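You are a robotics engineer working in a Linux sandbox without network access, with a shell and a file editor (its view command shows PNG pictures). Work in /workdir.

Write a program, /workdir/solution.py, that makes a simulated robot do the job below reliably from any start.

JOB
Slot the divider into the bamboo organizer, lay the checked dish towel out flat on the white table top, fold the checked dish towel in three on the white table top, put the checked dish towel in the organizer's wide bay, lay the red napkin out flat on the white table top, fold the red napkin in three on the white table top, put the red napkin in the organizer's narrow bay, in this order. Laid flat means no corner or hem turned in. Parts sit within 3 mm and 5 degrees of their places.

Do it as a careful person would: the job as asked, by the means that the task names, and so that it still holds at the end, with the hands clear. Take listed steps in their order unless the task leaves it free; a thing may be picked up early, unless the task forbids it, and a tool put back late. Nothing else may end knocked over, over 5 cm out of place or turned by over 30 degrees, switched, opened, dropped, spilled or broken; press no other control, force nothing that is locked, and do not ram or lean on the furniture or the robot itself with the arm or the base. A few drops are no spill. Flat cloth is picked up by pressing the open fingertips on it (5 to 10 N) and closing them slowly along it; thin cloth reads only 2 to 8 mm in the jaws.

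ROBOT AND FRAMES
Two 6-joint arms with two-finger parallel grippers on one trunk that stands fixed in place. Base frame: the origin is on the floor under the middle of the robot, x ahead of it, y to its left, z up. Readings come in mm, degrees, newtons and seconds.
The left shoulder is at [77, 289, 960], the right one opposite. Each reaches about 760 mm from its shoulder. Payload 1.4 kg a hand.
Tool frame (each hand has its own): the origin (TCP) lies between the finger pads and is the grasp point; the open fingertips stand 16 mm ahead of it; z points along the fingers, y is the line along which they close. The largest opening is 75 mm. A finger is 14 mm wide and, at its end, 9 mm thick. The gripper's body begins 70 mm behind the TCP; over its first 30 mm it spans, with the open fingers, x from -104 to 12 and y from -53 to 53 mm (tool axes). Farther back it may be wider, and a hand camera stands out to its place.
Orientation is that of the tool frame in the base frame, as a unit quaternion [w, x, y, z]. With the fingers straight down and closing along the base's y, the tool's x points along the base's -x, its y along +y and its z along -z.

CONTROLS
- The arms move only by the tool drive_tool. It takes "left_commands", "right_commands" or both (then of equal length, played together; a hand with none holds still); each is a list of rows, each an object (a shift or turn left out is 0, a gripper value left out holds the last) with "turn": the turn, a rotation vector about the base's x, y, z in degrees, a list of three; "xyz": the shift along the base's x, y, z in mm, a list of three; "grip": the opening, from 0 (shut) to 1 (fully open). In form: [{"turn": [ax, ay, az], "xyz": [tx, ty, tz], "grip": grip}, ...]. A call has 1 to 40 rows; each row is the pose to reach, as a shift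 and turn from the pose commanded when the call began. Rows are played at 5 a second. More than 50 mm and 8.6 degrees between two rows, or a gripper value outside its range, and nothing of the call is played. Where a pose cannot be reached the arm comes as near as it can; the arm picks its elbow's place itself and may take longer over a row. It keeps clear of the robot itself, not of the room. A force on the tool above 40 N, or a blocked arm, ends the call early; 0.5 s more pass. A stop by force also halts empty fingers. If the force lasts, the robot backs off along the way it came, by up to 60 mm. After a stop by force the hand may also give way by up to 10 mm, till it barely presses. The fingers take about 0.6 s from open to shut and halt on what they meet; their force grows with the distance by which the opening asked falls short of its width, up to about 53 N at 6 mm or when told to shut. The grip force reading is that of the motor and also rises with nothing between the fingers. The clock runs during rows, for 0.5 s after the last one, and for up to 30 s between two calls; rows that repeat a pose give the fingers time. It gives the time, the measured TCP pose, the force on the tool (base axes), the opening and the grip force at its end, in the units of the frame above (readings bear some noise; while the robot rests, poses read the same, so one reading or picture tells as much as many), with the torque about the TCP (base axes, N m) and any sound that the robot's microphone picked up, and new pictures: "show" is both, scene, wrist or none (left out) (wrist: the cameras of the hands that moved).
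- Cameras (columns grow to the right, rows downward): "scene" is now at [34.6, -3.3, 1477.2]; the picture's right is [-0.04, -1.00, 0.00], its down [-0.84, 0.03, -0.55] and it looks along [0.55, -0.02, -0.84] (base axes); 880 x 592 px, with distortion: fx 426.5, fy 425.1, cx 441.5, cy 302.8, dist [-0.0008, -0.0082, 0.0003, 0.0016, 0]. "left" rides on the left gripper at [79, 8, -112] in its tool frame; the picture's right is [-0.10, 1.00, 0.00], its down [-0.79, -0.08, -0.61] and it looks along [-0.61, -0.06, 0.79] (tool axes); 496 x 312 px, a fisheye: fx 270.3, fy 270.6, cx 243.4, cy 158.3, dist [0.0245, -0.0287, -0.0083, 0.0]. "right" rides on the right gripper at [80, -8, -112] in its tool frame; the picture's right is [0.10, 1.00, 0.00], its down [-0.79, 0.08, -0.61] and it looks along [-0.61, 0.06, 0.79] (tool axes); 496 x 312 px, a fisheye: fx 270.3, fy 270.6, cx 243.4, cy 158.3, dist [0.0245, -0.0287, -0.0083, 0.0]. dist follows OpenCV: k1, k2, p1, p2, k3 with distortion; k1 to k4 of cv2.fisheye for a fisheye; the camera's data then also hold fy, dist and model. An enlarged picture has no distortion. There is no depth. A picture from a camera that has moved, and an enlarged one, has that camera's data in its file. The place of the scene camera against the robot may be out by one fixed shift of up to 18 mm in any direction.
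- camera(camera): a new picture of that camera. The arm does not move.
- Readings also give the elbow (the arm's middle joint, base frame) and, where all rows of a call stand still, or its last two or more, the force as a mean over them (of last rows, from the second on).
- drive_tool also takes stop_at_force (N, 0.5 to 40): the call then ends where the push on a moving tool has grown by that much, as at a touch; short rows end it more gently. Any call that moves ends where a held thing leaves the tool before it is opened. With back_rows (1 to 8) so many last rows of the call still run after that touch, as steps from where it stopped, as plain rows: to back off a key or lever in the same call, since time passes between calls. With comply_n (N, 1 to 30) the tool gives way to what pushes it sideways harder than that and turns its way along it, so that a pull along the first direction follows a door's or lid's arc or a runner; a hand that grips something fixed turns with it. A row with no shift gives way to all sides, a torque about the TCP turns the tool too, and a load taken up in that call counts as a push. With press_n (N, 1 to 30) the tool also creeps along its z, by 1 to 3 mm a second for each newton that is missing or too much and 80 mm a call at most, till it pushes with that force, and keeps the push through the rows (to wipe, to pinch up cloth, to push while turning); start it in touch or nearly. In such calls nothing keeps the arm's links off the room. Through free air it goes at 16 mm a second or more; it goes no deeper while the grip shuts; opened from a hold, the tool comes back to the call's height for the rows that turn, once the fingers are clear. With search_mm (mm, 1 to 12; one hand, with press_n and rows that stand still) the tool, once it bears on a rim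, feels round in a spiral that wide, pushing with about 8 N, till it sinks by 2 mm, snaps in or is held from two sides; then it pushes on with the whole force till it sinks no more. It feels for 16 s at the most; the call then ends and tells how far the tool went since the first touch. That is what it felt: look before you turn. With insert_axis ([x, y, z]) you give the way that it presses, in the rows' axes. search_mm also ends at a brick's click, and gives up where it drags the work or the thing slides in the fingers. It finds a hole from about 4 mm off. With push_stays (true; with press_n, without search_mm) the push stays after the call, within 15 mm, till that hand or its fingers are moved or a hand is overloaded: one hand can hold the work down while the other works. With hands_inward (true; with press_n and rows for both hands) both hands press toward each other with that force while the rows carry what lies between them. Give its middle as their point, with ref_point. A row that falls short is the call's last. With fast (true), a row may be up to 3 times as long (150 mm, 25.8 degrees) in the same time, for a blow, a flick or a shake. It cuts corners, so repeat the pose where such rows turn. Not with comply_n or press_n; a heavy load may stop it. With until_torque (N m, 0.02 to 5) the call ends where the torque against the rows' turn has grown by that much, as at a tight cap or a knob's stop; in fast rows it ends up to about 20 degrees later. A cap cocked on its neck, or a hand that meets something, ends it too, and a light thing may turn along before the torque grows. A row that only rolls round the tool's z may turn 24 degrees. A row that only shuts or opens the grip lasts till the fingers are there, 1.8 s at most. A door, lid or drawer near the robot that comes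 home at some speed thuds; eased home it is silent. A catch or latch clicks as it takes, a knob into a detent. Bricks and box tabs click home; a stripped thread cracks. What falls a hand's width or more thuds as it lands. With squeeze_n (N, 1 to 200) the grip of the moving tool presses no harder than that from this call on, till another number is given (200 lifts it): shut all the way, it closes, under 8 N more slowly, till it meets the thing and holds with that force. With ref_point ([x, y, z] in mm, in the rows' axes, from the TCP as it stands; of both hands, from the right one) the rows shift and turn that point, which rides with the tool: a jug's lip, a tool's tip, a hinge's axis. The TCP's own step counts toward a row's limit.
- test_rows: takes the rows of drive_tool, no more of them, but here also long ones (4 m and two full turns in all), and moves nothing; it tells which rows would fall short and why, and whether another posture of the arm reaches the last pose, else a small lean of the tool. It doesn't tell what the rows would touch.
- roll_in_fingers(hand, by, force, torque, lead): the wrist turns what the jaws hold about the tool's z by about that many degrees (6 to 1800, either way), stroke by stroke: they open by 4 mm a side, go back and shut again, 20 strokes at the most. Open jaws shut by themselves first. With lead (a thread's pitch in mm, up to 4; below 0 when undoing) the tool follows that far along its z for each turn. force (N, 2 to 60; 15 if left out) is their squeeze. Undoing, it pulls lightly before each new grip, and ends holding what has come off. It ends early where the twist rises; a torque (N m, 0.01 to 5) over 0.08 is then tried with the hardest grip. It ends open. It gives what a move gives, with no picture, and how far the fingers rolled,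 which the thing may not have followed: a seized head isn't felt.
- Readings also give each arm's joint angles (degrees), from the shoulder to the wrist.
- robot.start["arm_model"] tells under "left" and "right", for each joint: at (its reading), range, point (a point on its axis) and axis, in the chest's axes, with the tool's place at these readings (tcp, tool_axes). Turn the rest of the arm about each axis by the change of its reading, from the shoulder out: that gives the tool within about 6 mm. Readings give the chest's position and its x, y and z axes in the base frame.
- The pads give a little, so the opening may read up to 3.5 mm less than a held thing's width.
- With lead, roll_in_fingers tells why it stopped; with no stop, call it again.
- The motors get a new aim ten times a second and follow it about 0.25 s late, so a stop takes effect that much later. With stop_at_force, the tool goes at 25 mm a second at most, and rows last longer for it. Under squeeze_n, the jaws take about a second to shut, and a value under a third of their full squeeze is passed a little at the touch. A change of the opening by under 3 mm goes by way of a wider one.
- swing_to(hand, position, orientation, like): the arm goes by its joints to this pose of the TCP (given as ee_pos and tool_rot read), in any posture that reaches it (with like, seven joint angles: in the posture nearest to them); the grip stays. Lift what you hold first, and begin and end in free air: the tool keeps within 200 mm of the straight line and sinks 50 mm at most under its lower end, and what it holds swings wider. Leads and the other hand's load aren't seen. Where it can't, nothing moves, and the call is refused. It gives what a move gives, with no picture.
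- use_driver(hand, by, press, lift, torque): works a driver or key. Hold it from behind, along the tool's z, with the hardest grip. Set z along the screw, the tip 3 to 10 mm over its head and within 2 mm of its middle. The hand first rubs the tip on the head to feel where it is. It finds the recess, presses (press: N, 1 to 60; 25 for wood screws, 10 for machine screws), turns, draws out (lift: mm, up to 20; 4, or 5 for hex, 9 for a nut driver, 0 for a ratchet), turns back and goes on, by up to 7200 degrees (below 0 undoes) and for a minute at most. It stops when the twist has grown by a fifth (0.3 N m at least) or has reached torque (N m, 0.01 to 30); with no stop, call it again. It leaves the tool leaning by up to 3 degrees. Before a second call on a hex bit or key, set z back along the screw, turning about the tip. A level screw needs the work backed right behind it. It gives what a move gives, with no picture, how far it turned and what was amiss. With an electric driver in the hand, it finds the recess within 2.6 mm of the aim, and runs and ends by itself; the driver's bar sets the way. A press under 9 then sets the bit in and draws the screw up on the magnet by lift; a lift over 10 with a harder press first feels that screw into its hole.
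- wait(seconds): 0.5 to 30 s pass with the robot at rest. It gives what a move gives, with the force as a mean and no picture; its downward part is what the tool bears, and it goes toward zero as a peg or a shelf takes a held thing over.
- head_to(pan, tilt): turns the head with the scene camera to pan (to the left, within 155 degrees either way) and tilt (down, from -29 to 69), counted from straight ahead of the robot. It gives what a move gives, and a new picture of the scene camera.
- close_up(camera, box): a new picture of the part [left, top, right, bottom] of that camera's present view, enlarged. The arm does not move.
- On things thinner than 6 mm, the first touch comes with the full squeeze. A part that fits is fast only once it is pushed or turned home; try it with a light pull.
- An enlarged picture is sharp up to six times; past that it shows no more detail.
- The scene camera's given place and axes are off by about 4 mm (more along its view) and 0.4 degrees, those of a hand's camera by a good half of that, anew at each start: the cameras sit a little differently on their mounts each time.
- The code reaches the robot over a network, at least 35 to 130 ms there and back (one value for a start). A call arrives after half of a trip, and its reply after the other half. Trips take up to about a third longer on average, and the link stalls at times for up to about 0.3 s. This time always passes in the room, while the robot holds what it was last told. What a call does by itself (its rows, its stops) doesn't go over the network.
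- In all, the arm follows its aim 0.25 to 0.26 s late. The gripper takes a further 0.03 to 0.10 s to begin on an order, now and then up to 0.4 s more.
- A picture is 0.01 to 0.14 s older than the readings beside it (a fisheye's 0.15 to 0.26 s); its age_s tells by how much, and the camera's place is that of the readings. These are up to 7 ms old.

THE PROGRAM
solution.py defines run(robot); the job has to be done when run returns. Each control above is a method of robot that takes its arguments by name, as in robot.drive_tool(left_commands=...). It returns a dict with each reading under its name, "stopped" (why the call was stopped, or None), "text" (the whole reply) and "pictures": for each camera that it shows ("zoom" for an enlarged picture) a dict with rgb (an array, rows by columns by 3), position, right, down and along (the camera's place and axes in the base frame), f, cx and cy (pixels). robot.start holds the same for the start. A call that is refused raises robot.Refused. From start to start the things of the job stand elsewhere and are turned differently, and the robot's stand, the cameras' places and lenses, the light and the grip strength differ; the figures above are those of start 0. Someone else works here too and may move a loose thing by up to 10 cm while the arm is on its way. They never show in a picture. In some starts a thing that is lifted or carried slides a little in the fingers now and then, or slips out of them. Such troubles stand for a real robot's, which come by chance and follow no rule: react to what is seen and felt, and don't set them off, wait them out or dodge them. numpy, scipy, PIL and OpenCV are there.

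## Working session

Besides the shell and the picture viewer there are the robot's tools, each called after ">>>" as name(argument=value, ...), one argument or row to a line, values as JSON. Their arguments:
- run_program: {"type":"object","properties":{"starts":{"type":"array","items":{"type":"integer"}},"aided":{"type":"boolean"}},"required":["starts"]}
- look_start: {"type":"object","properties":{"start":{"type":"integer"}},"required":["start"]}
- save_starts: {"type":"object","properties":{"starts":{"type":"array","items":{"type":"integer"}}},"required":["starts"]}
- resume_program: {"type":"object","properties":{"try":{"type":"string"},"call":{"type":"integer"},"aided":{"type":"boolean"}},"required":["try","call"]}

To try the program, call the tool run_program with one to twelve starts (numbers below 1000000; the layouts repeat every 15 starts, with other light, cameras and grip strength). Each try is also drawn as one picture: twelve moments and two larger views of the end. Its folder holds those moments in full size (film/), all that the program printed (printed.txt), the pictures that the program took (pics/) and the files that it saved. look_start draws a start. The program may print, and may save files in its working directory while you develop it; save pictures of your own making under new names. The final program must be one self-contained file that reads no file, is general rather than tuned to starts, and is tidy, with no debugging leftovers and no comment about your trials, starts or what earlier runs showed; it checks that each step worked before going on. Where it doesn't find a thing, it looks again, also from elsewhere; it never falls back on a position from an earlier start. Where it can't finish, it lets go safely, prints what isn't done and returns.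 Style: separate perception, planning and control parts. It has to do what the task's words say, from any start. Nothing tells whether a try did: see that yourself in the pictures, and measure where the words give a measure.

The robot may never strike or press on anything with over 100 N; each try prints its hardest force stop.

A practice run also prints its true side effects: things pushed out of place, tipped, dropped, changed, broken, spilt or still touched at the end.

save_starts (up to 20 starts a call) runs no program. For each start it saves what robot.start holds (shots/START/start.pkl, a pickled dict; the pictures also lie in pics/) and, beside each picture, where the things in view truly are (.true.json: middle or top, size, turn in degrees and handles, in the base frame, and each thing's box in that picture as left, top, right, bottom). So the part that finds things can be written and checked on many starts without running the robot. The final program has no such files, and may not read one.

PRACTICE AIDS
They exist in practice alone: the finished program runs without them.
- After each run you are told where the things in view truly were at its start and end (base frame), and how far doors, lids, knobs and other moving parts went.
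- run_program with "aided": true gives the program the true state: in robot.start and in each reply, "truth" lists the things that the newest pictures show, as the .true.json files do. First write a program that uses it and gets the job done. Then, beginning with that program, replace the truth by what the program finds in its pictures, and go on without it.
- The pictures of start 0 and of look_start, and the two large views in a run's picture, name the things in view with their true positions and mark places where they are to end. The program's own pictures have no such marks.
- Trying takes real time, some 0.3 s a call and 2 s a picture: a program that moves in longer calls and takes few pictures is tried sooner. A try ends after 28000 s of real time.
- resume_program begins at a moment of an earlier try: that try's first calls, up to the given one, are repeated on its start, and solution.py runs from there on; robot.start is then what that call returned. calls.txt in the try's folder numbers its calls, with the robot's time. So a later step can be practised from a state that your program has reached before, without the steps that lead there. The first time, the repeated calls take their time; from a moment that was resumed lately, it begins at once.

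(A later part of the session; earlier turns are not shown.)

```bash
cd /workdir; cat src/d_ctl.py src/e_look.py
```

```text
# ---------------------------------------------------------------------------------------------
# Control
# ---------------------------------------------------------------------------------------------

FAST, CARRY, SLOW = 210.0, 120.0, 40.0
PRESS_GIVE = 1.8
PLANNED_GAP, LEAST_GAP = 11.0, 2.0
ROWS_PER_SECOND, ROWS_PER_CALL, ROW_TURN = 5.0, 40, 7.5
DOWN_SPEEDS, OUT_SPEEDS = [FAST, CARRY, CARRY], [CARRY, FAST, FAST]


class Arms:
    """Both arms, moved in true poses and kept clear of each other."""

    def __init__(self, robot):
        self.robot = robot
        self.state = dict(robot.start)
        self.settled = True
        self.errors = {hand: ArmErrors(hand) for hand in SIDE}

    def call(self, control, **arguments):
        try:
            reply = getattr(self.robot, control)(**arguments)
        except self.robot.Refused as refusal:
            raise Setback(f"{control} was refused: {refusal}") from refusal
        self.state.update(reply)
        self.settled = control == "wait" or (self.settled and control not in ("drive_tool", "swing_to"))
        return reply

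    def reading(self, hand):
        w, x, y, z = self.state[hand + "_tool_rot"]
        rot = Rotation.from_quat([x, y, z, w]).as_matrix()
        return Pose(np.array(self.state[hand + "_ee_pos"]) + FINGER_REACH * rot[:, 2], rot)

    def pose(self, hand):
        return self.errors[hand].correct(self.reading(hand))

    def force(self, hand):
        return np.array(self.state[hand + "_wrist_force"], float)

    def opening(self, hand):
        return self.state[hand + "_opening"]

    def hand_picture(self, hand):
        """A picture from the hand's camera, taken once the hand is at rest."""
        if not self.settled:
            self.call("wait", seconds=0.8)
        data = self.call("camera", camera=hand)["pictures"][hand]
        return Picture(data).remount(self.reading(hand), self.pose(hand), self.errors[hand].camera)

    def aim(self, hand, pose):
        """The reading at which the hand truly stands at the pose, leant if reaching needs it."""
        return within_reach(hand, self.errors[hand].correct(pose, -1), 4.0)

    def play(self, rows, grips=None, heed_slips=True, **options):
        """Drive through read poses, one a row; gives why it stopped early, or None.

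        `grips` gives a hand one opening (mm), or one for each row.
        """
        count, first, origins = len(next(iter(rows.values()))), 0, None
        while first < count:
            origins, last, commands = origins or {hand: self.reading(hand) for hand in rows}, first + ROWS_PER_CALL, {}
            for hand, poses in rows.items():
                lines = [{"xyz": (pose.tcp - origins[hand].tcp).tolist(),
                          "turn": turn_between(origins[hand].rot, pose.rot).tolist()} for pose in poses[first:last]]
                if grips and hand in grips:
                    for line, width in zip(lines, np.broadcast_to(grips[hand], count)[first:]):
                        line["grip"] = float(width / FULL_OPENING)
                commands[hand + "_commands"] = lines
            reply = self.call("drive_tool", **commands, **options)
            if reply["stopped"] and (heed_slips or "left the tool" not in reply["stopped"]):
                return reply["stopped"]
            short = re.search(r"(?:as far as the arm can:|stopped in) row (\d+)", reply["text"])
            first = first + int(short.group(1)) if short else min(last, count)
            origins = None if short else {hand: poses[first - 1] for hand, poses in rows.items()}
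        return None

    def readings(self):
        return {hand: self.reading(hand) for hand in SIDE}

    def corrected(self, readings):
        return {hand: self.errors[hand].correct(pose) for hand, pose in readings.items()}

    def route(self, ways, speed, start=None):
        """Rows through the waypoints, at these speeds (mm/s) for the legs, eased in and out."""
        track, clock = [start or self.readings()], [0.0]
        here = self.corrected(track[0])
        legs = len(next(iter(ways.values())))
        for leg, leg_speed in enumerate(np.broadcast_to(speed, legs)):
            goal = {hand: ways[hand][leg] for hand in ways}
            parts = 1 + int(max(max(norm(goal[h].tip - here[h].tip) / 25, norm(turn_between(here[h].rot, goal[h].rot)) / 8)
                                for h in ways))
            for part in range(1, parts + 1):
                last, step = track[-1], {h: self.aim(h, here[h].toward(goal[h], part / parts)) for h in ways}
                clock.append(clock[-1] + 1e-3 + max(
                    max(norm(step[h].tcp - last[h].tcp) * ROWS_PER_SECOND / leg_speed,
                        norm(turn_between(last[h].rot, step[h].rot)) / ROW_TURN) for h in ways))
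                track.append(step)
            here = goal
        count, paces = 0, np.zeros(0)
        while paces.sum() < clock[-1]:
            count += 1
            paces = np.minimum(1.0, 0.45 * np.minimum(np.arange(count) + 1, count - np.arange(count)))
        marks = np.interp(np.cumsum(paces) * clock[-1] / paces.sum(), clock, np.arange(len(clock)))
        firsts = np.minimum(marks.astype(int), len(track) - 2)
        return {h: [track[i][h].toward(track[i + 1][h], mark - i) for i, mark in zip(firsts, marks)] for h in ways}

    def passable(self, rows, start, gap=LEAST_GAP):
        """Whether the arms keep this far apart and within their joints' ranges on these rows."""
        standing = self.corrected(start)
        least_gap = min(gap, arm_gap(standing) - 5)
        least_room = min(-4.0, *(joint_room(hand, start[hand]) - 3 for hand in rows))
        return all(arm_gap({**standing, **self.corrected(row)}) > least_gap
                   and all(joint_room(hand, pose) > least_room for hand, pose in row.items())
                   for row in (dict(zip(rows, poses)) for poses in zip(*rows.values())))

    def after(self, start, ways, speed, gap):
        """The readings at the end of these ways; None where the arms cannot pass along them."""
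        rows = self.route(ways, speed, start)
        return {**start, **{hand: poses[-1] for hand, poses in rows.items()}} if self.passable(rows, start, gap) else None

    def find_moves(self, start, choice, poses, speed, gap=PLANNED_GAP):
        """Passable ways out of `choice(poses)`, for the hands together or else in turn, and the readings after them."""
        for groups in [[list(poses)]] + [[[hand], [OTHER[hand]]] for hand in poses if len(poses) > 1]:
            moves, now = [], start
            for group in groups:
                trials = ((ways, self.after(now, ways, speed, gap)) for ways in choice({hand: poses[hand] for hand in group}))
                ways, now = next((trial for trial in trials if trial[1]), (None, None))
                if not now:
                    break
                moves.append(ways)
            else:
                return moves, now
        return None, None

    def can_follow(self, ways):
        """Whether the hands can come down on these ways, follow them and draw back again."""
        if not ways:
            return False
        now = self.find_moves(self.readings(), ways_down, {h: way[0].shifted(UP * HOVER) for h, way in ways.items()}, DOWN_SPEEDS)[1]
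        now = now and self.after(now, {hand: way + [way[-1].shifted(UP * HOVER)] for hand, way in ways.items()}, CARRY, PLANNED_GAP)
        return bool(now and self.find_moves(now, ways_out, self.corrected({h: now[h] for h in ways}), OUT_SPEEDS)[1])

    def move(self, ways, speed=FAST, grips=None, hold=0, **options):
        """Move hands through lists of true poses; a Setback if they cannot pass or do not arrive."""
        rows = {hand: poses + poses[-1:] * hold for hand, poses in self.route(ways, speed).items()}
        if not self.passable(rows, self.readings()):
            raise Setback("the arms cannot pass along their ways")
        stopped = self.play(rows, grips, **options)
        if stopped and "left the tool" in stopped:
            raise Setback("the held thing slipped out")
        if stopped:
            raise Setback(stopped)
        if max(norm(self.reading(hand).tip - rows[hand][-1].tip) for hand in rows) > 50:
            raise Setback("a hand did not arrive")

    def shift(self, shifts, speed=SLOW, **options):
        self.move({hand: [self.pose(hand).shifted(shift)] for hand, shift in shifts.items()}, speed, **options)

    def stand(self, hands, rows, grips=None, **options):
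        return self.play({hand: [self.reading(hand)] * rows for hand in hands}, grips, **options)

    def get_there(self, choice, poses, speed, **options):
        moves = next(filter(None, (self.find_moves(self.readings(), choice, poses, speed, gap)[0]
                                   for gap in (2 * PLANNED_GAP, PLANNED_GAP, LEAST_GAP + 2))), None)
        if not moves:
            raise Setback("the arms find no way past each other")
        for ways in moves:
            self.move(ways, speed, **options)

    def hover(self, goals, opening):
        """Come down from above to just over these poses."""
        self.get_there(ways_down, {hand: goal.shifted(UP * HOVER) for hand, goal in goals.items()}, DOWN_SPEEDS,
                       grips=dict.fromkeys(goals, opening), hold=1)

    def park(self):
        """Rise and draw back out of the scene camera's view; where no way is found, the arms swing back by their joints."""
        def away():
            return {hand: self.pose(hand) for hand in SIDE if norm(self.pose(hand).tip - PARKED[hand].tip) > 40}

        with suppress(Setback):
            if away():
                self.get_there(ways_out, away(), OUT_SPEEDS, heed_slips=False)
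        for hand in list(away()) * 2:
            with suppress(Setback):
                if hand in away():
                    self.swing_back(hand)
        if away():
            raise Setback("the arms cannot draw back")
        for errors in self.errors.values():
            errors.trim[:] = 0

    def swing_back(self, hand):
        log('swing back', hand)  # dev
        with suppress(Setback):
            self.play({hand: [self.reading(hand).shifted(UP * height) for height in range(15, 121, 15)]}, heed_slips=False)
        goal = self.aim(hand, PARKED[hand])
        x, y, z, w = Rotation.from_matrix(goal.rot).as_quat()
        self.call("swing_to", hand=hand, position=goal.tcp.tolist(), orientation=[w, x, y, z],
                  like=list(self.robot.start[hand + "_joint angles"]))

    def touch_down(self, hands, press):
        """Let the fingertips sink till they bear on what is below them with about `press` newtons."""
        for _ in range(12):
            before = {hand: self.reading(hand).tip[2] for hand in hands}
            self.press({hand: [self.reading(hand)] * 4 for hand in hands}, press)
            if all(before[h] - self.reading(h).tip[2] < 2 or self.force(h)[2] > max(0.8 * press, 5) for h in hands):
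                return
        raise Setback("the fingers meet nothing below them")

    def press(self, rows, press, grips=None):
        """Play rows while the fingertips keep pressing down."""
        stopped = self.play(rows, grips, heed_slips=False, press_n=press, insert_axis=[0, 0, -1])
        if stopped:
            raise Setback(stopped)

    def slide(self, ways, press, speed=80.0):
        """Draw the fingertips, which rest at the ways' beginnings, along them with a light push."""
        offsets = {hand: self.pose(hand).tip - way[0].tip for hand, way in ways.items()}
        rows = self.route({hand: [pose.shifted(offsets[hand]) for pose in way[1:]] for hand, way in ways.items()}, speed)
        self.press({hand: poses + poses[-1:] * 2 for hand, poses in rows.items()}, press)
        self.shift({hand: UP * 18 for hand in ways}, 60)

    def work_through(self, hand, poses, widths, rows=4):
        """Move a hand through these poses with an opening for each, in so many rows from one to the next."""
        shares = np.arange(1, rows + 1) / rows
        steps = [self.aim(hand, start.toward(end, share)) for start, end in zip(poses, poses[1:]) for share in shares]
        grips = [start + (end - start) * share for start, end in zip(widths, widths[1:]) for share in shares]
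        stopped = self.play({hand: steps + steps[-1:] * 3}, {hand: grips + grips[-1:] * 3}, heed_slips=False)
        if stopped:
            raise Setback(stopped)

    def work_fingers(self, hands, widths, press):
        """Take the pressing fingers through these openings, with a slight creep that keeps the joints from sticking."""
        rows = {hand: [self.reading(hand).shifted(0.3 * row * at_height(self.reading(hand).rot[:2, 1], 0))
                       for row in range(len(widths))] for hand in hands}
        self.press(rows, press, dict.fromkeys(hands, widths))

    def gather(self, hands, press):
        """Shut the open fingertips slowly along the cloth that they press on, and lift a little."""
        self.work_fingers(hands, PLEAT_WIDTH * np.array([0.8, 0.6, 0.4, 0.2, 0, 0]), press)
        self.play(self.route({hand: [self.pose(hand).shifted(UP * 12)] for hand in hands}, 30))

    def smooth_out(self, hands, press=6.0):
        """Let go by undoing the pinch, which presses the gathered cloth flat again."""
        self.touch_down(hands, press)
        self.work_fingers(hands, PLEAT_WIDTH * np.array([0.2, 0.4, 0.6, 0.8, 1, 1, 1]), press)
        self.shift({hand: UP * 25 for hand in hands}, 60)


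# ---------------------------------------------------------------------------------------------
# Looking about
# ---------------------------------------------------------------------------------------------

class Station:
    """The robot at its table: it looks, and keeps what it has found."""
    GAZES = ((0.0, 56.0), (-25.0, 54.0), (25.0, 54.0), (0.0, 44.0))

    def __init__(self, robot):
        self.arms = Arms(robot)
        self.gaze = self.scene = self.organizer = self.rest = self.front = self.slot = None
        self.level, self.camera_shift = TABLE_HEIGHT, np.zeros(3)

    @property
    def obstacles(self):
        return [box for box in (self.organizer, self.rest) if box]

    def scene_picture(self, data):
        return Picture({**data, "position": data["position"] - self.camera_shift})

    def overview(self):
        self.scene = self.scene_picture(self.arms.call("camera", camera="scene")["pictures"]["scene"])
        return self.scene

    def close_up(self, points, margin=10):
        pixels, size = self.scene.project(np.array(points, float)), np.array(self.scene.rgb.shape[1::-1])
        box = np.r_[np.clip(pixels.min(0) - margin, 0, size - 20), np.clip(pixels.max(0) + margin, 20, size)]
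        return self.scene_picture(self.arms.call("close_up", camera="scene", box=[int(v) for v in box])["pictures"]["zoom"])

    def whole_view(self):
        return TopView(self.scene, (200, -650), (950, 600), self.level, 3.0)

    def look_for(self, find, *what):
        """Find a thing in a new picture; where it is not found, look again with the head turned."""
        for gaze in self.GAZES:
            if gaze != self.gaze:
                self.arms.call("head_to", pan=gaze[0], tilt=gaze[1])
                self.gaze = gaze
            self.overview()
            try:
                return find(*what)
            except Setback:
                if gaze == self.GAZES[-1]:
                    raise

    def search(self, find, *what):
        """Take the hands out of the view and look for a thing."""
        self.arms.park()
        return self.look_for(find, *what)

    def fit_organizer(self, x, y, yaw):
        """The organizer near a guess, the length of its outline that agrees, and the picture of it."""
        picture = self.close_up(Box.standing([x, y], self.level, yaw, ORGANIZER_SIZE + 20).corners())
        values, agreeing = fit_boxes(picture, lambda v: [Box.standing(v[:2], v[3], v[2], ORGANIZER_SIZE)],
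                                     [x, y, yaw, self.level], [20, 20, 5, 0.01 if self.organizer else 15], 30)
        log('organizer', values[:2] - D['off'][:2], values[2], agreeing)  # dev
        return Box.standing(values[:2], values[3], values[2], ORGANIZER_SIZE), agreeing, picture

    def find_organizer(self):
        """Fit the organizer where it last stood, else wherever a wooden patch of its size shows."""
        guesses = [[*box.centre[:2], box.yaw] for box in [self.organizer] if box]
        for centre, sides, yaw in wood_patches(self.whole_view(), self.scene.origin, 45):
            if norm(sides - ORGANIZER_SIZE[:2] - 20) < 70:
                guesses.append([*centre, wrap(yaw, 90)])
        for guess in guesses:
            box, agreeing, picture = self.fit_organizer(*guess)
            if agreeing > 600:
                self.organizer, self.level = box, box.foot
                return picture
        raise Setback("the organizer is not in view")

    def organizer_stays(self):
        """Whether the organizer still stands where it did; an arm may hide part of it."""
        self.overview()
        box, agreeing, _ = self.fit_organizer(*self.organizer.centre[:2], self.organizer.yaw)
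        return agreeing > 300 and norm(box.corners() - self.organizer.corners()).max() < 4

    def follow_organizer(self):
        """Keep track of the organizer while an arm hides part of it; tells whether it is seen well enough."""
        self.overview()
        box, agreeing, _ = self.fit_organizer(*self.organizer.centre[:2], self.organizer.yaw)
        shift = norm(box.corners() - self.organizer.corners()).max()
        if agreeing > 550 and shift > 1.5:
            self.organizer = box
        return agreeing > 550 or (agreeing > 300 and shift < 4)

    def survey(self):
        """Find the organizer, the side of its slot and the table's front edge."""
        picture = self.find_organizer()
        self.slot = slot_side(picture, self.organizer)
        self.front = front_edge(self.whole_view())

    def recentre(self):
        """Put the error that both arms seem to share down to the place of the scene camera."""
        poses = {hand: Pose(np.array([430.0, 80 * side, self.level]), pointing(-30 * side, 10)) for hand, side in SIDE.items()}
        shift = np.mean([pose.tip - poses[hand].tip for hand, pose in self.arms.corrected(poses).items()], axis=0)
        for errors in self.arms.errors.values():
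            errors.values[6:9] -= shift
        self.organizer.centre = self.organizer.centre - shift
        self.camera_shift, self.level, self.front = self.camera_shift + shift, self.level - shift[2], self.front - shift[0]
        D['off'] = D['off'] - shift; log('recentre', shift, D['off'])  # dev

    def loose_wood(self):
        return wood_patches(self.whole_view(), self.scene.origin, 6, self.organizer)

    def find_divider(self):
        """The divider where it stands, in its rest or in the organizer."""
        for centre, sides, yaw in self.loose_wood():
            if 200 < sides[0] < 360 and 25 < sides[1] < 110:
                guess = [*centre, yaw, 0]
                picture = self.close_up(divider_in_rest(guess, self.level)[0].corners(), 20)
                values, agreeing = fit_boxes(picture, lambda v: divider_in_rest(v, self.level), guess, [20, 20, 5, 20], 25)
                if agreeing > 380:
                    divider, self.rest = divider_in_rest(values, self.level)
                    return divider
        picture = self.find_organizer()
        guesses = [self.seat().moved([0, aside, abs(pitch) / 7.5 * RIM / 2], pitch) for aside in (-10, 0, 10) for pitch in (-7.5, 0, 7.5)]
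        guesses += [self.slantwise()] + standing_places(picture, self.organizer)
        divider, agreeing = max((fit_divider(picture, guess, 8) for guess in guesses), key=lambda fit: fit[1])
        log('in organizer', self.seat().offset(divider), divider.yaw, agreeing)  # dev
        if agreeing < 280:
            raise Setback("the divider is not in view")
        return divider

    def find_rest(self):
        """Note where the empty rest stands, if it shows."""
        for centre, sides, yaw in self.loose_wood():
            if norm(sides - REST_SIZE[:2] - 12) < 30:
                picture = self.close_up(Box.standing(centre, self.level, yaw, REST_SIZE + 30).corners())
                values, agreeing = fit_boxes(picture, lambda v: [Box.standing(v[:2], self.level, v[2], REST_SIZE)],
                                             [*centre, yaw], [10, 10, 5], 15)
                if agreeing > 150:
                    self.rest = Box.standing(values[:2], self.level, values[2], REST_SIZE)

    def measure_divider(self, guess, gate):
        self.overview()
        return fit_divider(self.close_up(guess.corners(), 15 + gate // 2), guess, gate)

    def measure_held_divider(self, guess):
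        hand_picture = self.arms.hand_picture("right")
        self.overview()
        return fit_held_divider(hand_picture, self.close_up(guess.corners(), 25), guess, self.organizer)

    def seat(self):
        """The divider as it stands in the slot."""
        height = ORGANIZER_FLOOR + (DIVIDER_SIZE[2] - ORGANIZER_SIZE[2]) / 2
        return Box(self.organizer.point([0, self.slot * SLOT_OFFSET, height]), self.organizer.rot, DIVIDER_SIZE)

    def slantwise(self):
        """The divider as it stands free on the organizer's floor, from corner to corner."""
        return self.seat().moved([0, -self.slot * SLOT_OFFSET, 0], yaw=40)

    def check_seated(self):
        """A Setback unless the divider's outline fits the slot better than with an end left on the rim."""
        self.find_organizer()
        seat = self.seat()
        picture = self.close_up(seat.corners(), 25)
        seen, agreeing = fit_divider(picture, seat, 8)
        raised = max(fit_divider(picture, seat.moved(UP * RIM / 2, pitch), 8)[1] for pitch in (-7.5, 7.5))
        log('seated', seat.offset(seen), agreeing, raised)  # dev
        if agreeing < max(200, raised) or abs(seat.offset(seen)[1]) > 2.5:
            raise Setback("the divider is not seen in the slot")

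    def bay(self, cloth):
        """The floor of the bay that the cloth belongs in."""
        side = -self.slot if cloth.wide_bay else self.slot
        wall = side * (ORGANIZER_SIZE[1] / 2 - ORGANIZER_WALL)
        divider = self.slot * SLOT_OFFSET + side * DIVIDER_SIZE[1] / 2
        return Sheet(self.organizer.point([0, (wall + divider) / 2, 0])[:2], self.organizer.yaw,
                     ORGANIZER_SIZE[0] - 2 * ORGANIZER_WALL, abs(wall - divider))

    def home(self, cloth):
        return home_sheet(cloth, self.organizer, self.rest, self.front)

    def find_cloth(self, cloth, height=1.0):
        """The cloth's outline, taken to lie this high over the table."""
        view = TopView(self.scene, (200, -650), (950, 600), self.level + height, 3.0)
        lines = view.outlines(view.cloth_mask(cloth), 1500)
        if not lines:
            raise Setback(f"the {cloth.name} is not in view")
        points = np.vstack([line for line in lines if norm(line.mean(0) - lines[0].mean(0)) < cloth.length])
        low, high = points.min(0) - 35, points.max(0) + 35
        picture = self.close_up([[x, y, self.level + height] for x in (low[0], high[0]) for y in (low[1], high[1])], 0)
        self.picture = picture  # dev
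        view = TopView(picture, low, high, self.level + height)
        lines = view.outlines(view.cloth_mask(cloth), 1500)
        if not lines:
            raise Setback(f"the {cloth.name} is not clear in the picture")
        return Sighting(cloth, view, lines[0])

    def free_spot(self, wish):
        """The bare place on the table nearest to `wish`."""
        view = self.whole_view()
        bare = view.seen & (np.abs(view.warm) < 0.2) & (view.light > -0.7)
        places = view.points[view.morph(view.morph(bare, cv2.MORPH_CLOSE, 3), cv2.MORPH_ERODE, 36)][:, :2]
        if not len(places):
            raise Setback("there is no bare place on the table")
        return places[np.argmin(norm(places - wish))]
```

```bash
cd /workdir; cat src/b_see.py
```

```text
# ---------------------------------------------------------------------------------------------
# The things of the job
# ---------------------------------------------------------------------------------------------

ORGANIZER_SIZE = np.array([314.0, 298.0, 45.0])
ORGANIZER_WALL, ORGANIZER_FLOOR, SLOT_OFFSET = 7.0, 5.0, 23.0
RIM = ORGANIZER_SIZE[2] - ORGANIZER_FLOOR
DIVIDER_SIZE = np.array([298.0, 8.0, 52.0])
REST_SIZE = np.array([140.0, 44.0, 22.0])
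REST_FLOOR = 6.0
TABLE_HEIGHT, TABLE_FACE = 740.0, 18.5
HAND_SIGHT_BIAS = 1.2


@dataclass(frozen=True)
class Cloth:
    name: str
    length: float
    width: float
    checked: bool
    wide_bay: bool


TOWEL = Cloth("checked dish towel", 382.0, 262.0, True, True)
NAPKIN = Cloth("red napkin", 243.0, 243.0, False, False)


@dataclass
class Box:
    centre: np.ndarray
    rot: np.ndarray
    size: np.ndarray

    SIGNS = np.array([[i, j, k] for i in (-1, 1) for j in (-1, 1) for k in (-1, 1)])
    EDGES = np.array([(a, b) for a, b in combinations(range(8), 2) if a ^ b in (1, 2, 4)])

    @classmethod
    def standing(cls, xy, foot, yaw, size):
        return cls(at_height(xy, foot + size[2] / 2), turn(UP, yaw), size)

    @property
    def yaw(self):
        return bearing(self.rot[:, 0])

    @property
    def foot(self):
        return self.centre[2] - self.size[2] / 2

    def point(self, local):
        return self.centre + np.asarray(local, float) @ self.rot.T

    def moved(self, shift, pitch=0.0, yaw=0.0):
        """The box shifted along its own axes and turned about them."""
        return Box(self.point(shift), self.rot @ turn([0, 1, 0], pitch) @ turn(UP, yaw), self.size)

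    def offset(self, other):
        """Where another box's middle lies along this box's axes."""
        return (other.centre - self.centre) @ self.rot

    def corners(self):
        return self.point(self.SIGNS * self.size / 2)

    def distance(self, points):
        return norm(np.maximum(np.abs((points - self.centre) @ self.rot) - self.size / 2, 0))

    def outside(self, origin, rays):
        """The angle (radians) by which each ray from the origin passes outside the box's silhouette."""
        corners = unit(self.corners() - origin)
        planes = unit(np.cross(corners[self.EDGES[:, 0]], corners[self.EDGES[:, 1]]))
        sides = planes @ corners.T
        planes = np.vstack([planes[sides.max(1) < 1e-7], -planes[sides.min(1) > -1e-7]])
        return (rays @ planes.T).max(1)


# ---------------------------------------------------------------------------------------------
# Perception
# ---------------------------------------------------------------------------------------------

class Picture:
    """A camera's picture with its optics, and its colours measured against the white table."""

    def __init__(self, data):
        self.origin = np.array(data["position"], float)
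        self.axes = np.array([data["right"], data["down"], data["along"]], float)
        self.focal = data["f"]
        self.matrix = np.array([[data["f"], 0, data["cx"]], [0, data.get("fy", data["f"]), data["cy"]], [0, 0, 1.0]])
        self.distortion = np.array(data.get("dist", np.zeros(5)), float)
        self.lens = cv2.fisheye if data.get("model") == "fisheye" else cv2
        self.rgb = cv2.GaussianBlur(np.asarray(data["rgb"], np.float32), (0, 0), 0.8)
        logs = np.log(self.rgb + 4)
        blue = logs[..., 2][self.rgb.max(2) < 250]
        low, high = np.percentile(blue, [85, 97])
        logs -= np.median(logs[(logs[..., 2] >= low) & (logs[..., 2] <= high)], axis=0)
        self.warm, self.red, self.light = logs[..., 0] - logs[..., 2], logs[..., 0] - logs[..., 1], logs.mean(2)

    def remount(self, read, true, slip):
        """Put a hand's camera where it is with the hand at `true` rather than at `read`, and slipped on its mount."""
        change = true.rot @ read.rot.T
        self.origin = true.tip + change @ (self.origin - read.tip) + true.rot @ slip
        self.axes = self.axes @ change.T
        return self

    def project(self, points):
        local = ((np.reshape(points, (-1, 3)) - self.origin) @ self.axes.T)
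        local[:, 2] = np.maximum(local[:, 2], 1e-3)
        pixels = self.lens.projectPoints(local[:, None], np.zeros(3), np.zeros(3), self.matrix, self.distortion)[0]
        return pixels.reshape(np.shape(points)[:-1] + (2,))

    def rays(self, pixels):
        flat = self.lens.undistortPoints(np.array(pixels, float).reshape(-1, 1, 2), self.matrix, self.distortion)[:, 0]
        return unit(np.c_[flat, np.ones(len(flat))] @ self.axes)

    @staticmethod
    def sample(layer, pixels):
        return ndimage.map_coordinates(layer, [pixels[..., 1], pixels[..., 0]], order=1, cval=np.nan)

    def wood(self):
        return (self.warm > 0.45) & (self.red < 0.62 * self.warm) & (self.light > -1.9)


class TopView:
    """A picture redrawn as seen from above on a level plane: rows run along x, columns along y."""

    def __init__(self, picture, low, high, level, step=1.0):
        self.low, self.step = np.floor(np.asarray(low, float)[:2]), step
        xs, ys = (np.arange(self.low[i], high[i], step) for i in (0, 1))
        self.points = np.dstack(np.meshgrid(xs, ys, indexing="ij") + (np.full((len(xs), len(ys)), level),))
        pixels = picture.project(self.points)
        layers = [picture.sample(layer, pixels) for layer in (picture.warm, picture.red, picture.light)]
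        self.seen = np.isfinite(layers[0])
        self.warm, self.red, self.light = (np.nan_to_num(layer).astype(np.float32) for layer in layers)
        self.wood = (self.warm > 0.45) & (self.red < 0.62 * self.warm) & (self.light > -1.9)

    def disc(self, radius):
        size = 2 * int(round(radius / self.step)) + 1
        return cv2.getStructuringElement(cv2.MORPH_ELLIPSE, (size, size))

    def morph(self, mask, operation, radius):
        pad = int(radius / self.step) + 2
        done = cv2.morphologyEx(np.pad(mask, pad).astype(np.uint8), operation, self.disc(radius))
        return done[pad:-pad, pad:-pad] > 0

    def outlines(self, mask, least_area):
        """Counter-clockwise outlines of the mask's patches, the largest first."""
        found = cv2.findContours(mask.astype(np.uint8), cv2.RETR_EXTERNAL, cv2.CHAIN_APPROX_NONE)[0]
        lines = [self.low + self.step * contour[:, 0, ::-1] for contour in found]
        lines = [line if area(line) > 0 else line[::-1] for line in lines if abs(area(line)) >= least_area]
        return sorted(lines, key=area, reverse=True)

    def dye(self, cloth):
        """From 0 to 1, how strongly each cell shows the cloth's colour."""
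        return np.clip(-self.warm / 0.6 if cloth.checked else (self.red - 0.55 * np.clip(self.warm, 0, 0.9)) / 0.5, 0, 1)

    def cloth_mask(self, cloth):
        dye = self.dye(cloth)
        if not cloth.checked:
            return self.morph(self.morph(dye > 0.5, cv2.MORPH_CLOSE, 4 + self.step), cv2.MORPH_OPEN, 1)
        blue = self.morph((dye > 0.75) & (self.light < -0.5), cv2.MORPH_OPEN, 1)
        hem_line = cv2.morphologyEx(self.light + self.warm, cv2.MORPH_BLACKHAT, self.disc(2)) > 0.2
        hem_line &= ~self.morph(self.morph(self.warm > 0.35, cv2.MORPH_OPEN, 2), cv2.MORPH_DILATE, 9)
        tinged = (hem_line | ((dye > 0.22) & (self.light < -0.2))) & self.morph(blue, cv2.MORPH_DILATE, 23)
        return self.morph(self.morph(tinged, cv2.MORPH_CLOSE, 13), cv2.MORPH_OPEN, 1)


def area(line):
    return 0.5 * np.sum(line[:, 0] * np.roll(line[:, 1], -1) - line[:, 1] * np.roll(line[:, 0], -1))


def least_rectangle(points):
    """Centre, side lengths (the longer first) and bearing of the longer side."""
    centre, sides, angle = cv2.minAreaRect(np.asarray(points, np.float32))
    return np.array(centre), np.sort(sides)[::-1], wrap(angle + (0 if sides[0] >= sides[1] else 90), 180)


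def robust_fit(misses, guess, spread, scales, firm=lambda values: [], start=None):
    """The values near `guess` that make most of `misses(values)` and all of `firm(values)` small."""
    guess = np.asarray(guess, float)
    values = guess if start is None else start
    for scale in scales:
        def cost(trial):
            miss = misses(trial) / scale
            return np.r_[0.5 * np.sign(miss) * np.sqrt(np.log1p(miss ** 2)), (trial - guess) / spread, firm(trial)]
        values = optimize.least_squares(cost, values, x_scale=spread, xtol=1e-4, ftol=1e-4, max_nfev=30).x
    return values


def wood_patches(view, eye, least_radius, apart_from=None):
    """Centre, sides and bearing of each wooden patch that lies wholly in the view, the largest first."""
    wood = ndimage.binary_fill_holes(view.wood)
    if apart_from:
        wood &= apart_from.outside(eye, unit(view.points.reshape(-1, 3) - eye)).reshape(wood.shape) > 0.006
    lines = view.outlines(view.morph(wood, cv2.MORPH_OPEN, least_radius), 3000)
    patches = [least_rectangle(line) for line in lines if line[:, 1].max() < view.points[0, -1, 1] - view.step]
    return [(centre - 0.03 * (centre - eye[:2]), sides, yaw) for centre, sides, yaw in patches]


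def wood_edge_rays(picture):
    """Rays through the edges where wood stands against the white table."""
    wood = picture.wood()
    found = cv2.findContours(wood.astype(np.uint8), cv2.RETR_LIST, cv2.CHAIN_APPROX_NONE)[0]
    cells = np.vstack([np.zeros((1, 2), int)] + [contour[::3, 0] for contour in found if len(contour) > 30])
    slope = np.gradient(cv2.GaussianBlur(wood.astype(np.float32), (0, 0), 2.5))
    outward = -unit(np.c_[slope[1][cells[:, 1], cells[:, 0]], slope[0][cells[:, 1], cells[:, 0]]])
    steps = np.linspace(-4, 4, 17)
    across = cells[:, None] + outward[:, None] * steps[:, None]
    blue, warm, light = (picture.sample(layer, across) for layer in (picture.rgb[..., 2], picture.warm, picture.light))
    clear = np.isfinite(blue).all(1) & (np.abs(warm[:, -1]) < 0.3) & (light[:, -1] > -1.0) & (blue[:, -1] > 1.5 * blue[:, 0])
    clear[0] = False
    rise = np.clip(np.diff(blue[clear]), 0, None) ** 3
    offset = rise @ (steps[1:] + steps[:-1]) / 2 / rise.sum(1)
    return picture.rays(cells[clear] + outward[clear] * offset[:, None]) if clear.any() else np.zeros((0, 3))


def shade_edge_rays(picture, box):
    """Rays through the edges within wood that run like the box's silhouette, with the lighter side inward."""
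    down, right = (ndimage.gaussian_filter(picture.light, 1.2, order=order) for order in ((1, 0), (0, 1)))
    edges = cv2.Canny(*((1000 * slope).astype(np.int16) for slope in (right, down)), 7, 12, L2gradient=True)
    rows, columns = np.nonzero((edges > 0) & ndimage.binary_erosion(picture.wood(), iterations=3))
    cells, lighter = np.c_[columns, rows][::3], unit(np.c_[right[rows, columns], down[rows, columns]])[::3]
    if not len(cells):
        return np.zeros((0, 3))
    rays = picture.rays(cells)
    inward = box.outside(picture.origin, rays) - box.outside(picture.origin, picture.rays(cells + lighter))
    return rays[inward * picture.focal > 0.75]


def fit_boxes(picture, boxes_for, guess, spread, gate, against_wood=False):
    """Fit boxes to the wood's outline; gives the values and the length of outline (mm) that agrees.

    Only edges within `gate` mm of the first guess's silhouette count.
    """
    rays = wood_edge_rays(picture)
    if against_wood:
        rays = np.vstack([rays, shade_edge_rays(picture, boxes_for(guess)[0])])
    distance = norm(boxes_for(guess)[0].centre - picture.origin)

    def misses(values):
        return distance * np.min([box.outside(picture.origin, rays) for box in boxes_for(values)], axis=0)

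    rays = rays[np.abs(misses(guess)) < gate]
    if len(rays) < 20:
        return np.asarray(guess, float), 0.0
    values = robust_fit(misses, guess, np.asarray(spread, float), (gate / 3, 2.0, 0.7))
    return values, np.sum(np.abs(misses(values)) < 1.5) * 3 * distance / picture.focal


def front_edge(view):
    """The x of the table's front edge, which the camera sees with the board's face below it."""
    profile = np.median(view.light[:, np.abs(view.points[0, :, 1]) < 300], axis=1)
    last_dark = np.nonzero(profile[:int(200 / view.step)] < -0.45)[0]
    if not len(last_dark):
        raise Setback("the table's front edge is not in view")
    return view.points[last_dark[-1], 0, 0] + TABLE_FACE


def slot_side(picture, organizer):
    """1 or -1: to which side of the organizer's middle the slot's ribs stand on its far wall."""
    def ribbing(side):
        across, height = np.meshgrid(side * SLOT_OFFSET + np.arange(-16.0, 16.0), np.arange(-8.0, 16.0, 2))
        wall = np.full(across.shape, ORGANIZER_SIZE[0] / 2 - ORGANIZER_WALL - 5)
        light = picture.sample(picture.light, picture.project(organizer.point(np.dstack([wall, across, height]))))
        return np.nanmean(np.abs(np.diff(np.nanmean(light, axis=0))))
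    return max((1, -1), key=ribbing)


def divider_in_rest(values, level):
    """The divider and its rest for their place, their yaw and how far the rest is off the divider's middle."""
    x, y, yaw, slid = values
    return [Box.standing([x, y], level + REST_FLOOR, yaw, DIVIDER_SIZE),
            Box.standing([x, y] + heading(yaw) * slid, level, yaw, REST_SIZE)]


def fit_divider(picture, guess, gate):
    """The upright divider near a guess, also against wood; gives its box and the length of outline that agrees."""
    def boxes_for(values):
        return [guess.moved(values[:3], *values[3:])]

    values, agreeing = fit_boxes(picture, boxes_for, np.zeros(5), [8, 1.0, 0.2, 0.1, 0.4], gate, against_wood=True)
    return boxes_for(values)[0], agreeing


def standing_places(picture, organizer):
    """Where the divider may stand askew in the organizer, judged by the long, straight edges within it."""
    top = organizer.foot + ORGANIZER_FLOOR + DIVIDER_SIZE[2]
    view = TopView(picture, organizer.centre - 150, organizer.centre + 150, top)
    slopes = (ndimage.gaussian_filter(view.light, 1.0, order=order) for order in ((0, 1), (1, 0)))
    edges = cv2.Canny(*((1000 * slope).astype(np.int16) for slope in slopes), 10, 20, L2gradient=True)
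    lines = cv2.HoughLinesP(edges, 1, np.pi / 360, 100, minLineLength=180, maxLineGap=25)
    ends = [] if lines is None else view.low + lines.reshape(-1, 2, 2)[..., ::-1]
    places = [Box.standing((a + b) / 2, top - DIVIDER_SIZE[2], wrap(bearing(b - a), 180), DIVIDER_SIZE) for a, b in ends]
    return [place.moved([place.offset(organizer)[0], aside, 0]) for place, aside in product(places, (-4, 4))
            if abs(wrap(place.yaw - organizer.yaw, 90)) > 3]


def fit_held_divider(hand_picture, scene_picture, guess, organizer):
    """Where the divider hangs over the organizer: the hand's camera tells how far aside and askew, the scene camera how far ahead."""
    def seen_from_hand(values):
        rot = Rotation.from_rotvec(values[3:], degrees=True).as_matrix()
        return [Box(guess.centre + values[:3] + rot @ (organizer.centre - guess.centre), rot @ organizer.rot, organizer.size), guess]

    values, agreeing = fit_boxes(hand_picture, seen_from_hand, np.zeros(6), [3, 3, 3, 1, 1, 1], 15)
    if agreeing > 200:
        guess = guess.moved([0, -values[:3] @ guess.rot[:, 1] - HAND_SIGHT_BIAS, 0], yaw=-values[5])
    values, _ = fit_boxes(scene_picture, lambda v: [guess.moved([v[0], v[1], 0], yaw=v[2]), organizer], np.zeros(3), [8, 0.3, 0.25], 25)
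    divider = guess.moved([values[0], values[1], 0], yaw=values[2])
    rays = wood_edge_rays(scene_picture)
    own = rays[organizer.outside(scene_picture.origin, rays) > 0.003]
    log('held', agreeing, values, np.sum(np.abs(divider.outside(scene_picture.origin, own)) < 0.0015), len(own))  # dev
    if np.sum(np.abs(divider.outside(scene_picture.origin, own)) < 0.0025) < 20:
        raise Setback("the divider is not seen in the hand")
    return divider


def camera_slip(picture, pose):
    """How far (tool axes) a hand's camera sits from its given place, judged by where it sees the shut fingertips."""
    steps = np.arange(-12.0, 12.01, 0.25)

    def brightening(start, way):
        points = pose.tip + (np.array(start, float) + steps[:, None] * way) @ pose.rot.T
        return np.gradient(ndimage.gaussian_filter1d(picture.sample(picture.light, picture.project(points)), 2))

    slopes = [brightening([7, 0, back], [0, 1, 0]) for back in (-6, -9, -12)]
    aside = np.median([steps[np.argmin(slope)] + steps[np.argmax(slope)] for slope in slopes]) / 2
    slip = -np.array([0, aside, steps[np.argmax(brightening([7, aside, 0], UP))]])
    sight = unit((pose.tip - picture.origin) @ pose.rot)
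    return slip - (slip @ sight) * sight


def fit_arm_errors(errors, views, touches, organizer):
    """Set an arm's error model from (read pose, picture) views of the organizer and read poses on the table."""
    sights = []
    for pose, picture in views:
        rays = wood_edge_rays(picture)
        near = np.abs(organizer.outside(picture.origin, rays)) < 0.2
        sights.append((pose, errors.effects(pose), (picture.origin - pose.tip) @ pose.rot, rays[near] @ pose.rot))

    def misses(values):
        angles = []
        for pose, effects, origin, rays in sights:
            true = displaced(pose, effects @ values)
            angles.append(organizer.outside(true.tip + true.rot @ origin, rays @ true.rot.T))
        return np.degrees(np.concatenate(angles))

    def agreement(values, scale):
        return np.sum(np.exp(-(misses(values) / scale) ** 2))

    heights = [(pose.tip[2] - organizer.foot, errors.effects(pose)[2]) for pose in touches]
    twists = [np.r_[0, 0, 0, wrist, np.zeros(6)] for wrist in product(np.arange(-7.5, 8.0, 2.5), repeat=3)]
    starts = [errors.values] + ([] if touches else sorted(twists, key=lambda values: -agreement(values, 1.5))[:4])
    fits = [robust_fit(misses, np.zeros(len(errors.SPREAD)), errors.SPREAD, (1.5, 0.6, 0.3),
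                       lambda trial: [3 * (height + effect @ trial) for height, effect in heights], start)
            for start in starts]
    values = max(fits, key=lambda fit: agreement(fit, 0.4))
    if agreement(values, 0.4) < 250:
        raise Setback(f"the {errors.hand} hand's camera does not see enough of the organizer")
    errors.values = values


@dataclass
class Corner:
    point: np.ndarray
    outward: np.ndarray
    flaw: float


def resampled(line):
    """A closed outline, lightly smoothed, with a point every mm."""
    line = ndimage.gaussian_filter1d(line.astype(float), 1.0, axis=0, mode="wrap")
    run = np.r_[0, np.cumsum(norm(np.roll(line, -1, 0) - line))]
    marks = np.arange(0, run[-1], 1.0)
    return np.c_[tuple(np.interp(marks, run, np.r_[line[:, i], line[0, i]]) for i in (0, 1))]


def find_corners(line, reach=30):
    """Places where two straight stretches of the outline meet at about a right angle."""
    before, after = unit(np.roll(line, 20, 0) - line), unit(np.roll(line, -20, 0) - line)
    convex = after[:, 0] * before[:, 1] - after[:, 1] * before[:, 0] > 0
    bend = np.where(convex, 180 - np.degrees(np.arccos(np.clip(np.sum(before * after, 1), -1, 1))), 0)
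    corners = []
    for i in np.nonzero((bend > 45) & (bend == ndimage.maximum_filter1d(bend, 31, mode="wrap")))[0]:
        middles, edges, wobble = [], [], 0.0
        for way in (-1, 1):
            stretch = line[(i + way * np.arange(5, reach)) % len(line)]
            middles.append(stretch.mean(0))
            along = np.linalg.svd(stretch - middles[-1], full_matrices=False)[2][0]
            edges.append(along * np.sign(along @ (stretch[-1] - stretch[0])))
            wobble += np.std((stretch - middles[-1]) @ leftward(along))
        angle = np.degrees(np.arccos(np.clip(edges[0] @ edges[1], -1, 1)))
        if not 40 < angle < 135:
            continue
        point = middles[0] + edges[0] * np.linalg.solve(np.c_[edges[0], -edges[1]], middles[1] - middles[0])[0]
        blunt = norm(line - point).min()
        flaw = abs(angle - 90) / 12 + wobble / 1.2 + max(blunt - 2, 0) / 2.5
        corners.append(Corner(point if blunt < 5 else line[i], -unit(edges[0] + edges[1]), flaw))
    return corners


@dataclass
class Sheet:
    """A rectangle on the table: `depth` long away from the robot (`ahead`), `span` long to the left (`across`)."""
    centre: np.ndarray
    yaw: float
    depth: float
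    span: float

    SIGNS = ((-1, -1), (1, -1), (1, 1), (-1, 1))

    @classmethod
    def along(cls, line):
        """The rectangle that an outline follows for the most part."""
        centre, _, yaw = least_rectangle(line)
        yaw = wrap(yaw, 90)
        for _ in range(3):
            axes = np.array([heading(yaw), heading(yaw + 90)])
            local = (line - centre) @ axes.T
            half = np.percentile(np.abs(local), 90, axis=0)
            offsets, slopes, weights = np.zeros((2, 2)), [], []
            for axis, (end, sign) in product((0, 1), enumerate((-1, 1))):
                side = local[(sign * local[:, axis] > 0) & (np.abs(local[:, 1 - axis]) < 0.75 * half[1 - axis])]
                slope, offsets[axis, end] = np.polyfit(side[:, 1 - axis], side[:, axis], 1) if len(side) > 9 else (0, 0)
                slopes.append(slope if axis else -slope)
                weights.append(half[1 - axis] ** 2)
            centre = centre + offsets.mean(1) @ axes
            yaw += np.degrees(np.average(slopes, weights=weights))
        return cls(centre, yaw, *(offsets[:, 1] - offsets[:, 0]))

    @property
    def ahead(self):
        return heading(self.yaw)

    @property
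    def across(self):
        return heading(self.yaw + 90)

    def point(self, ahead, across):
        return self.centre + ahead * self.ahead + across * self.across

    def corners(self):
        return np.array([self.point(ahead * self.depth / 2, across * self.span / 2) for ahead, across in self.SIGNS])

    def beyond(self, points):
        """How far each point lies outside the rectangle; negative inside."""
        local = (points - self.centre) @ np.c_[self.ahead, self.across]
        return (np.abs(local) - [self.depth / 2, self.span / 2]).max(-1)


def signed_depth(line, point):
    """How far inside a closed line a point lies; negative outside."""
    return cv2.pointPolygonTest(np.asarray(line, np.float32), tuple(map(float, point[:2])), True)


class Sighting:
    """A cloth as the scene camera sees it."""

    def __init__(self, cloth, view, line):
        self.cloth, self.view = cloth, view
        self.line = resampled(line)
        self.cover = area(self.line) / (cloth.length * cloth.width)
        self.middle = self.line.mean(0)
        self.sheet = Sheet.along(self.line)
        self.corners = find_corners(self.line)

    def depth(self, point):
        return signed_depth(self.line, point)

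    def inset(self, point, inward, depth):
        """The place on the line through `point` that lies this deep inside the outline."""
        places = point + np.arange(-25.0, 45.0)[:, None] * inward
        return next((place for place in places if self.depth(place) >= depth), point + depth * inward)

    def corner_toward(self, way):
        """The corner that best stands for the cloth's own corner in this direction; else the outline's tip there."""
        tip = self.line[np.argmax(self.line @ way)]
        choice = [corner for corner in self.corners if corner.outward @ way > 0.35] + [Corner(tip, way, 5.0)]
        return max(choice, key=lambda corner: corner.point @ way + 40 * corner.outward @ way - 25 * corner.flaw)

    def turned(self):
        """By how much a fairly spread cloth is turned from lying with its long hems across."""
        sheet = self.sheet
        lengthwise = self.cloth.length > self.cloth.width and sheet.depth > sheet.span + 40
        return (sheet.yaw - lengthwise * np.copysign(90, sheet.yaw)) * (self.cover > 0.5)

    def own_corners(self):
        """The cloth's four corners, in the sheet's order; None where one is missing or blunt."""
        sharp = [corner.point for corner in self.corners if corner.flaw < 3.5]
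        found = [min(sharp, key=lambda point: norm(point - place), default=np.zeros(2)) for place in self.sheet.corners()]
        return np.array(found) if norm(found - self.sheet.corners()).max() < 25 else None

    def slack(self):
        """By how many mm the cloth falls short of lying flat: a hump, a pleat or a turned hem shortens it."""
        corners = self.own_corners()
        if corners is None:
            return np.inf
        sizes = np.array([self.cloth.width, self.cloth.length])
        short = np.r_[np.tile(sizes, 2) - norm(np.roll(corners, -1, 0) - corners), sizes - [self.sheet.depth, self.sheet.span]]
        return max(short.max(), max(abs(signed_depth(corners, point)) for point in self.line[::3]) - 2)

    def fold_error(self):
        """By how many mm the outline differs from that of the cloth folded in three."""
        strip = Sheet(self.sheet.centre, self.sheet.yaw, self.cloth.width + 4, self.cloth.length / 3 + 2)
        return max(abs(self.sheet.span - strip.span), abs(self.sheet.depth - strip.depth), strip.beyond(self.line).max())


def misplacement(sighting, bay):
    """The shift that takes a strip off the walls of its bay, which the camera sees over the near one; None if it lies well."""
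    local = (sighting.line - bay.centre) @ np.c_[bay.ahead, bay.across]
    (near, right), (far, left) = np.percentile(local, [2, 98], axis=0)
    half, shift = sighting.cloth.width / 2, np.zeros(2)
    if far > bay.depth / 2 + 4 and near > 26 - bay.depth / 2:
        shift[0] = 20 - bay.depth / 2 - near
    elif near < 20 - bay.depth / 2 and far < 2 * half - bay.depth / 2 - 6:
        shift[0] = half - far
    if left > bay.span / 2 + 4 or right < -bay.span / 2 - 16:
        shift[1] = -(left + right) / 2
    log('in bay', near + bay.depth / 2, bay.depth / 2 - far, bay.span / 2 - left, right + bay.span / 2, shift)  # dev
    return shift[0] * bay.ahead + shift[1] * bay.across if shift.any() else None


def hidden_by_fingers(points, origin, pose, opening):
    """Which points the hand's own fingers hide from its camera."""
    eye, local = (origin - pose.tip) @ pose.rot, (points - pose.tip) @ pose.rot
    share = (eye[0] - 4) / np.maximum(eye[0] - local[..., 0], 1e-3)
    crossing = eye + (local - eye) * share[..., None]
    height, aside = -crossing[..., 2], np.abs(crossing[..., 1])
    return (height > 55) | ((height > -4) & (aside < opening / 2 + 9 + 0.6 * height))


def match_views(sighting, picture, pose, opening, level, reach=18):
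    """By how much the hand's camera sees the cloth round the fingertips shifted, and how well it matches."""
    spot, half = pose.tip[:2], 60 if sighting.cloth.checked else 100
    close = TopView(picture, np.floor(spot) - half, np.floor(spot) + half + 0.5, level)
    foreign = close.morph(close.wood | ((close.light < -1.1) & (close.dye(sighting.cloth) < 0.3)), cv2.MORPH_DILATE, 3)
    usable = close.seen & ~foreign & ~hidden_by_fingers(close.points, picture.origin, pose, opening)
    weight = (usable * np.exp(-norm(close.points[..., :2] - spot) ** 2 / (half ** 2 / 2))).astype(np.float32)
    weight /= max(weight.sum(), 1e-6)
    patch = cv2.GaussianBlur(close.dye(sighting.cloth), (0, 0), 1.5)
    patch -= np.sum(weight * patch)
    first = np.round(close.low - sighting.view.low).astype(int) - reach
    size = 2 * (half + reach) + 1
    known = cv2.warpAffine(cv2.GaussianBlur(sighting.view.dye(sighting.cloth), (0, 0), 1.5),
                           np.array([[1.0, 0, -first[1]], [0, 1.0, -first[0]]]), (size, size))
    mean, square, joint = (cv2.matchTemplate(a, b, cv2.TM_CCORR)
                             for a, b in ((known, weight), (known ** 2, weight), (known, weight * patch)))
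    likeness = joint / np.sqrt((square - mean ** 2 + 1e-3) * (np.sum(weight * patch ** 2) + 1e-3))
    shifts = reach - np.dstack(np.mgrid[:2 * reach + 1, :2 * reach + 1])
    best = np.unravel_index(np.argmax(likeness - 0.06 * (norm(shifts) / reach) ** 2), likeness.shape)
    return shifts[best].astype(float), float(likeness[best])
```

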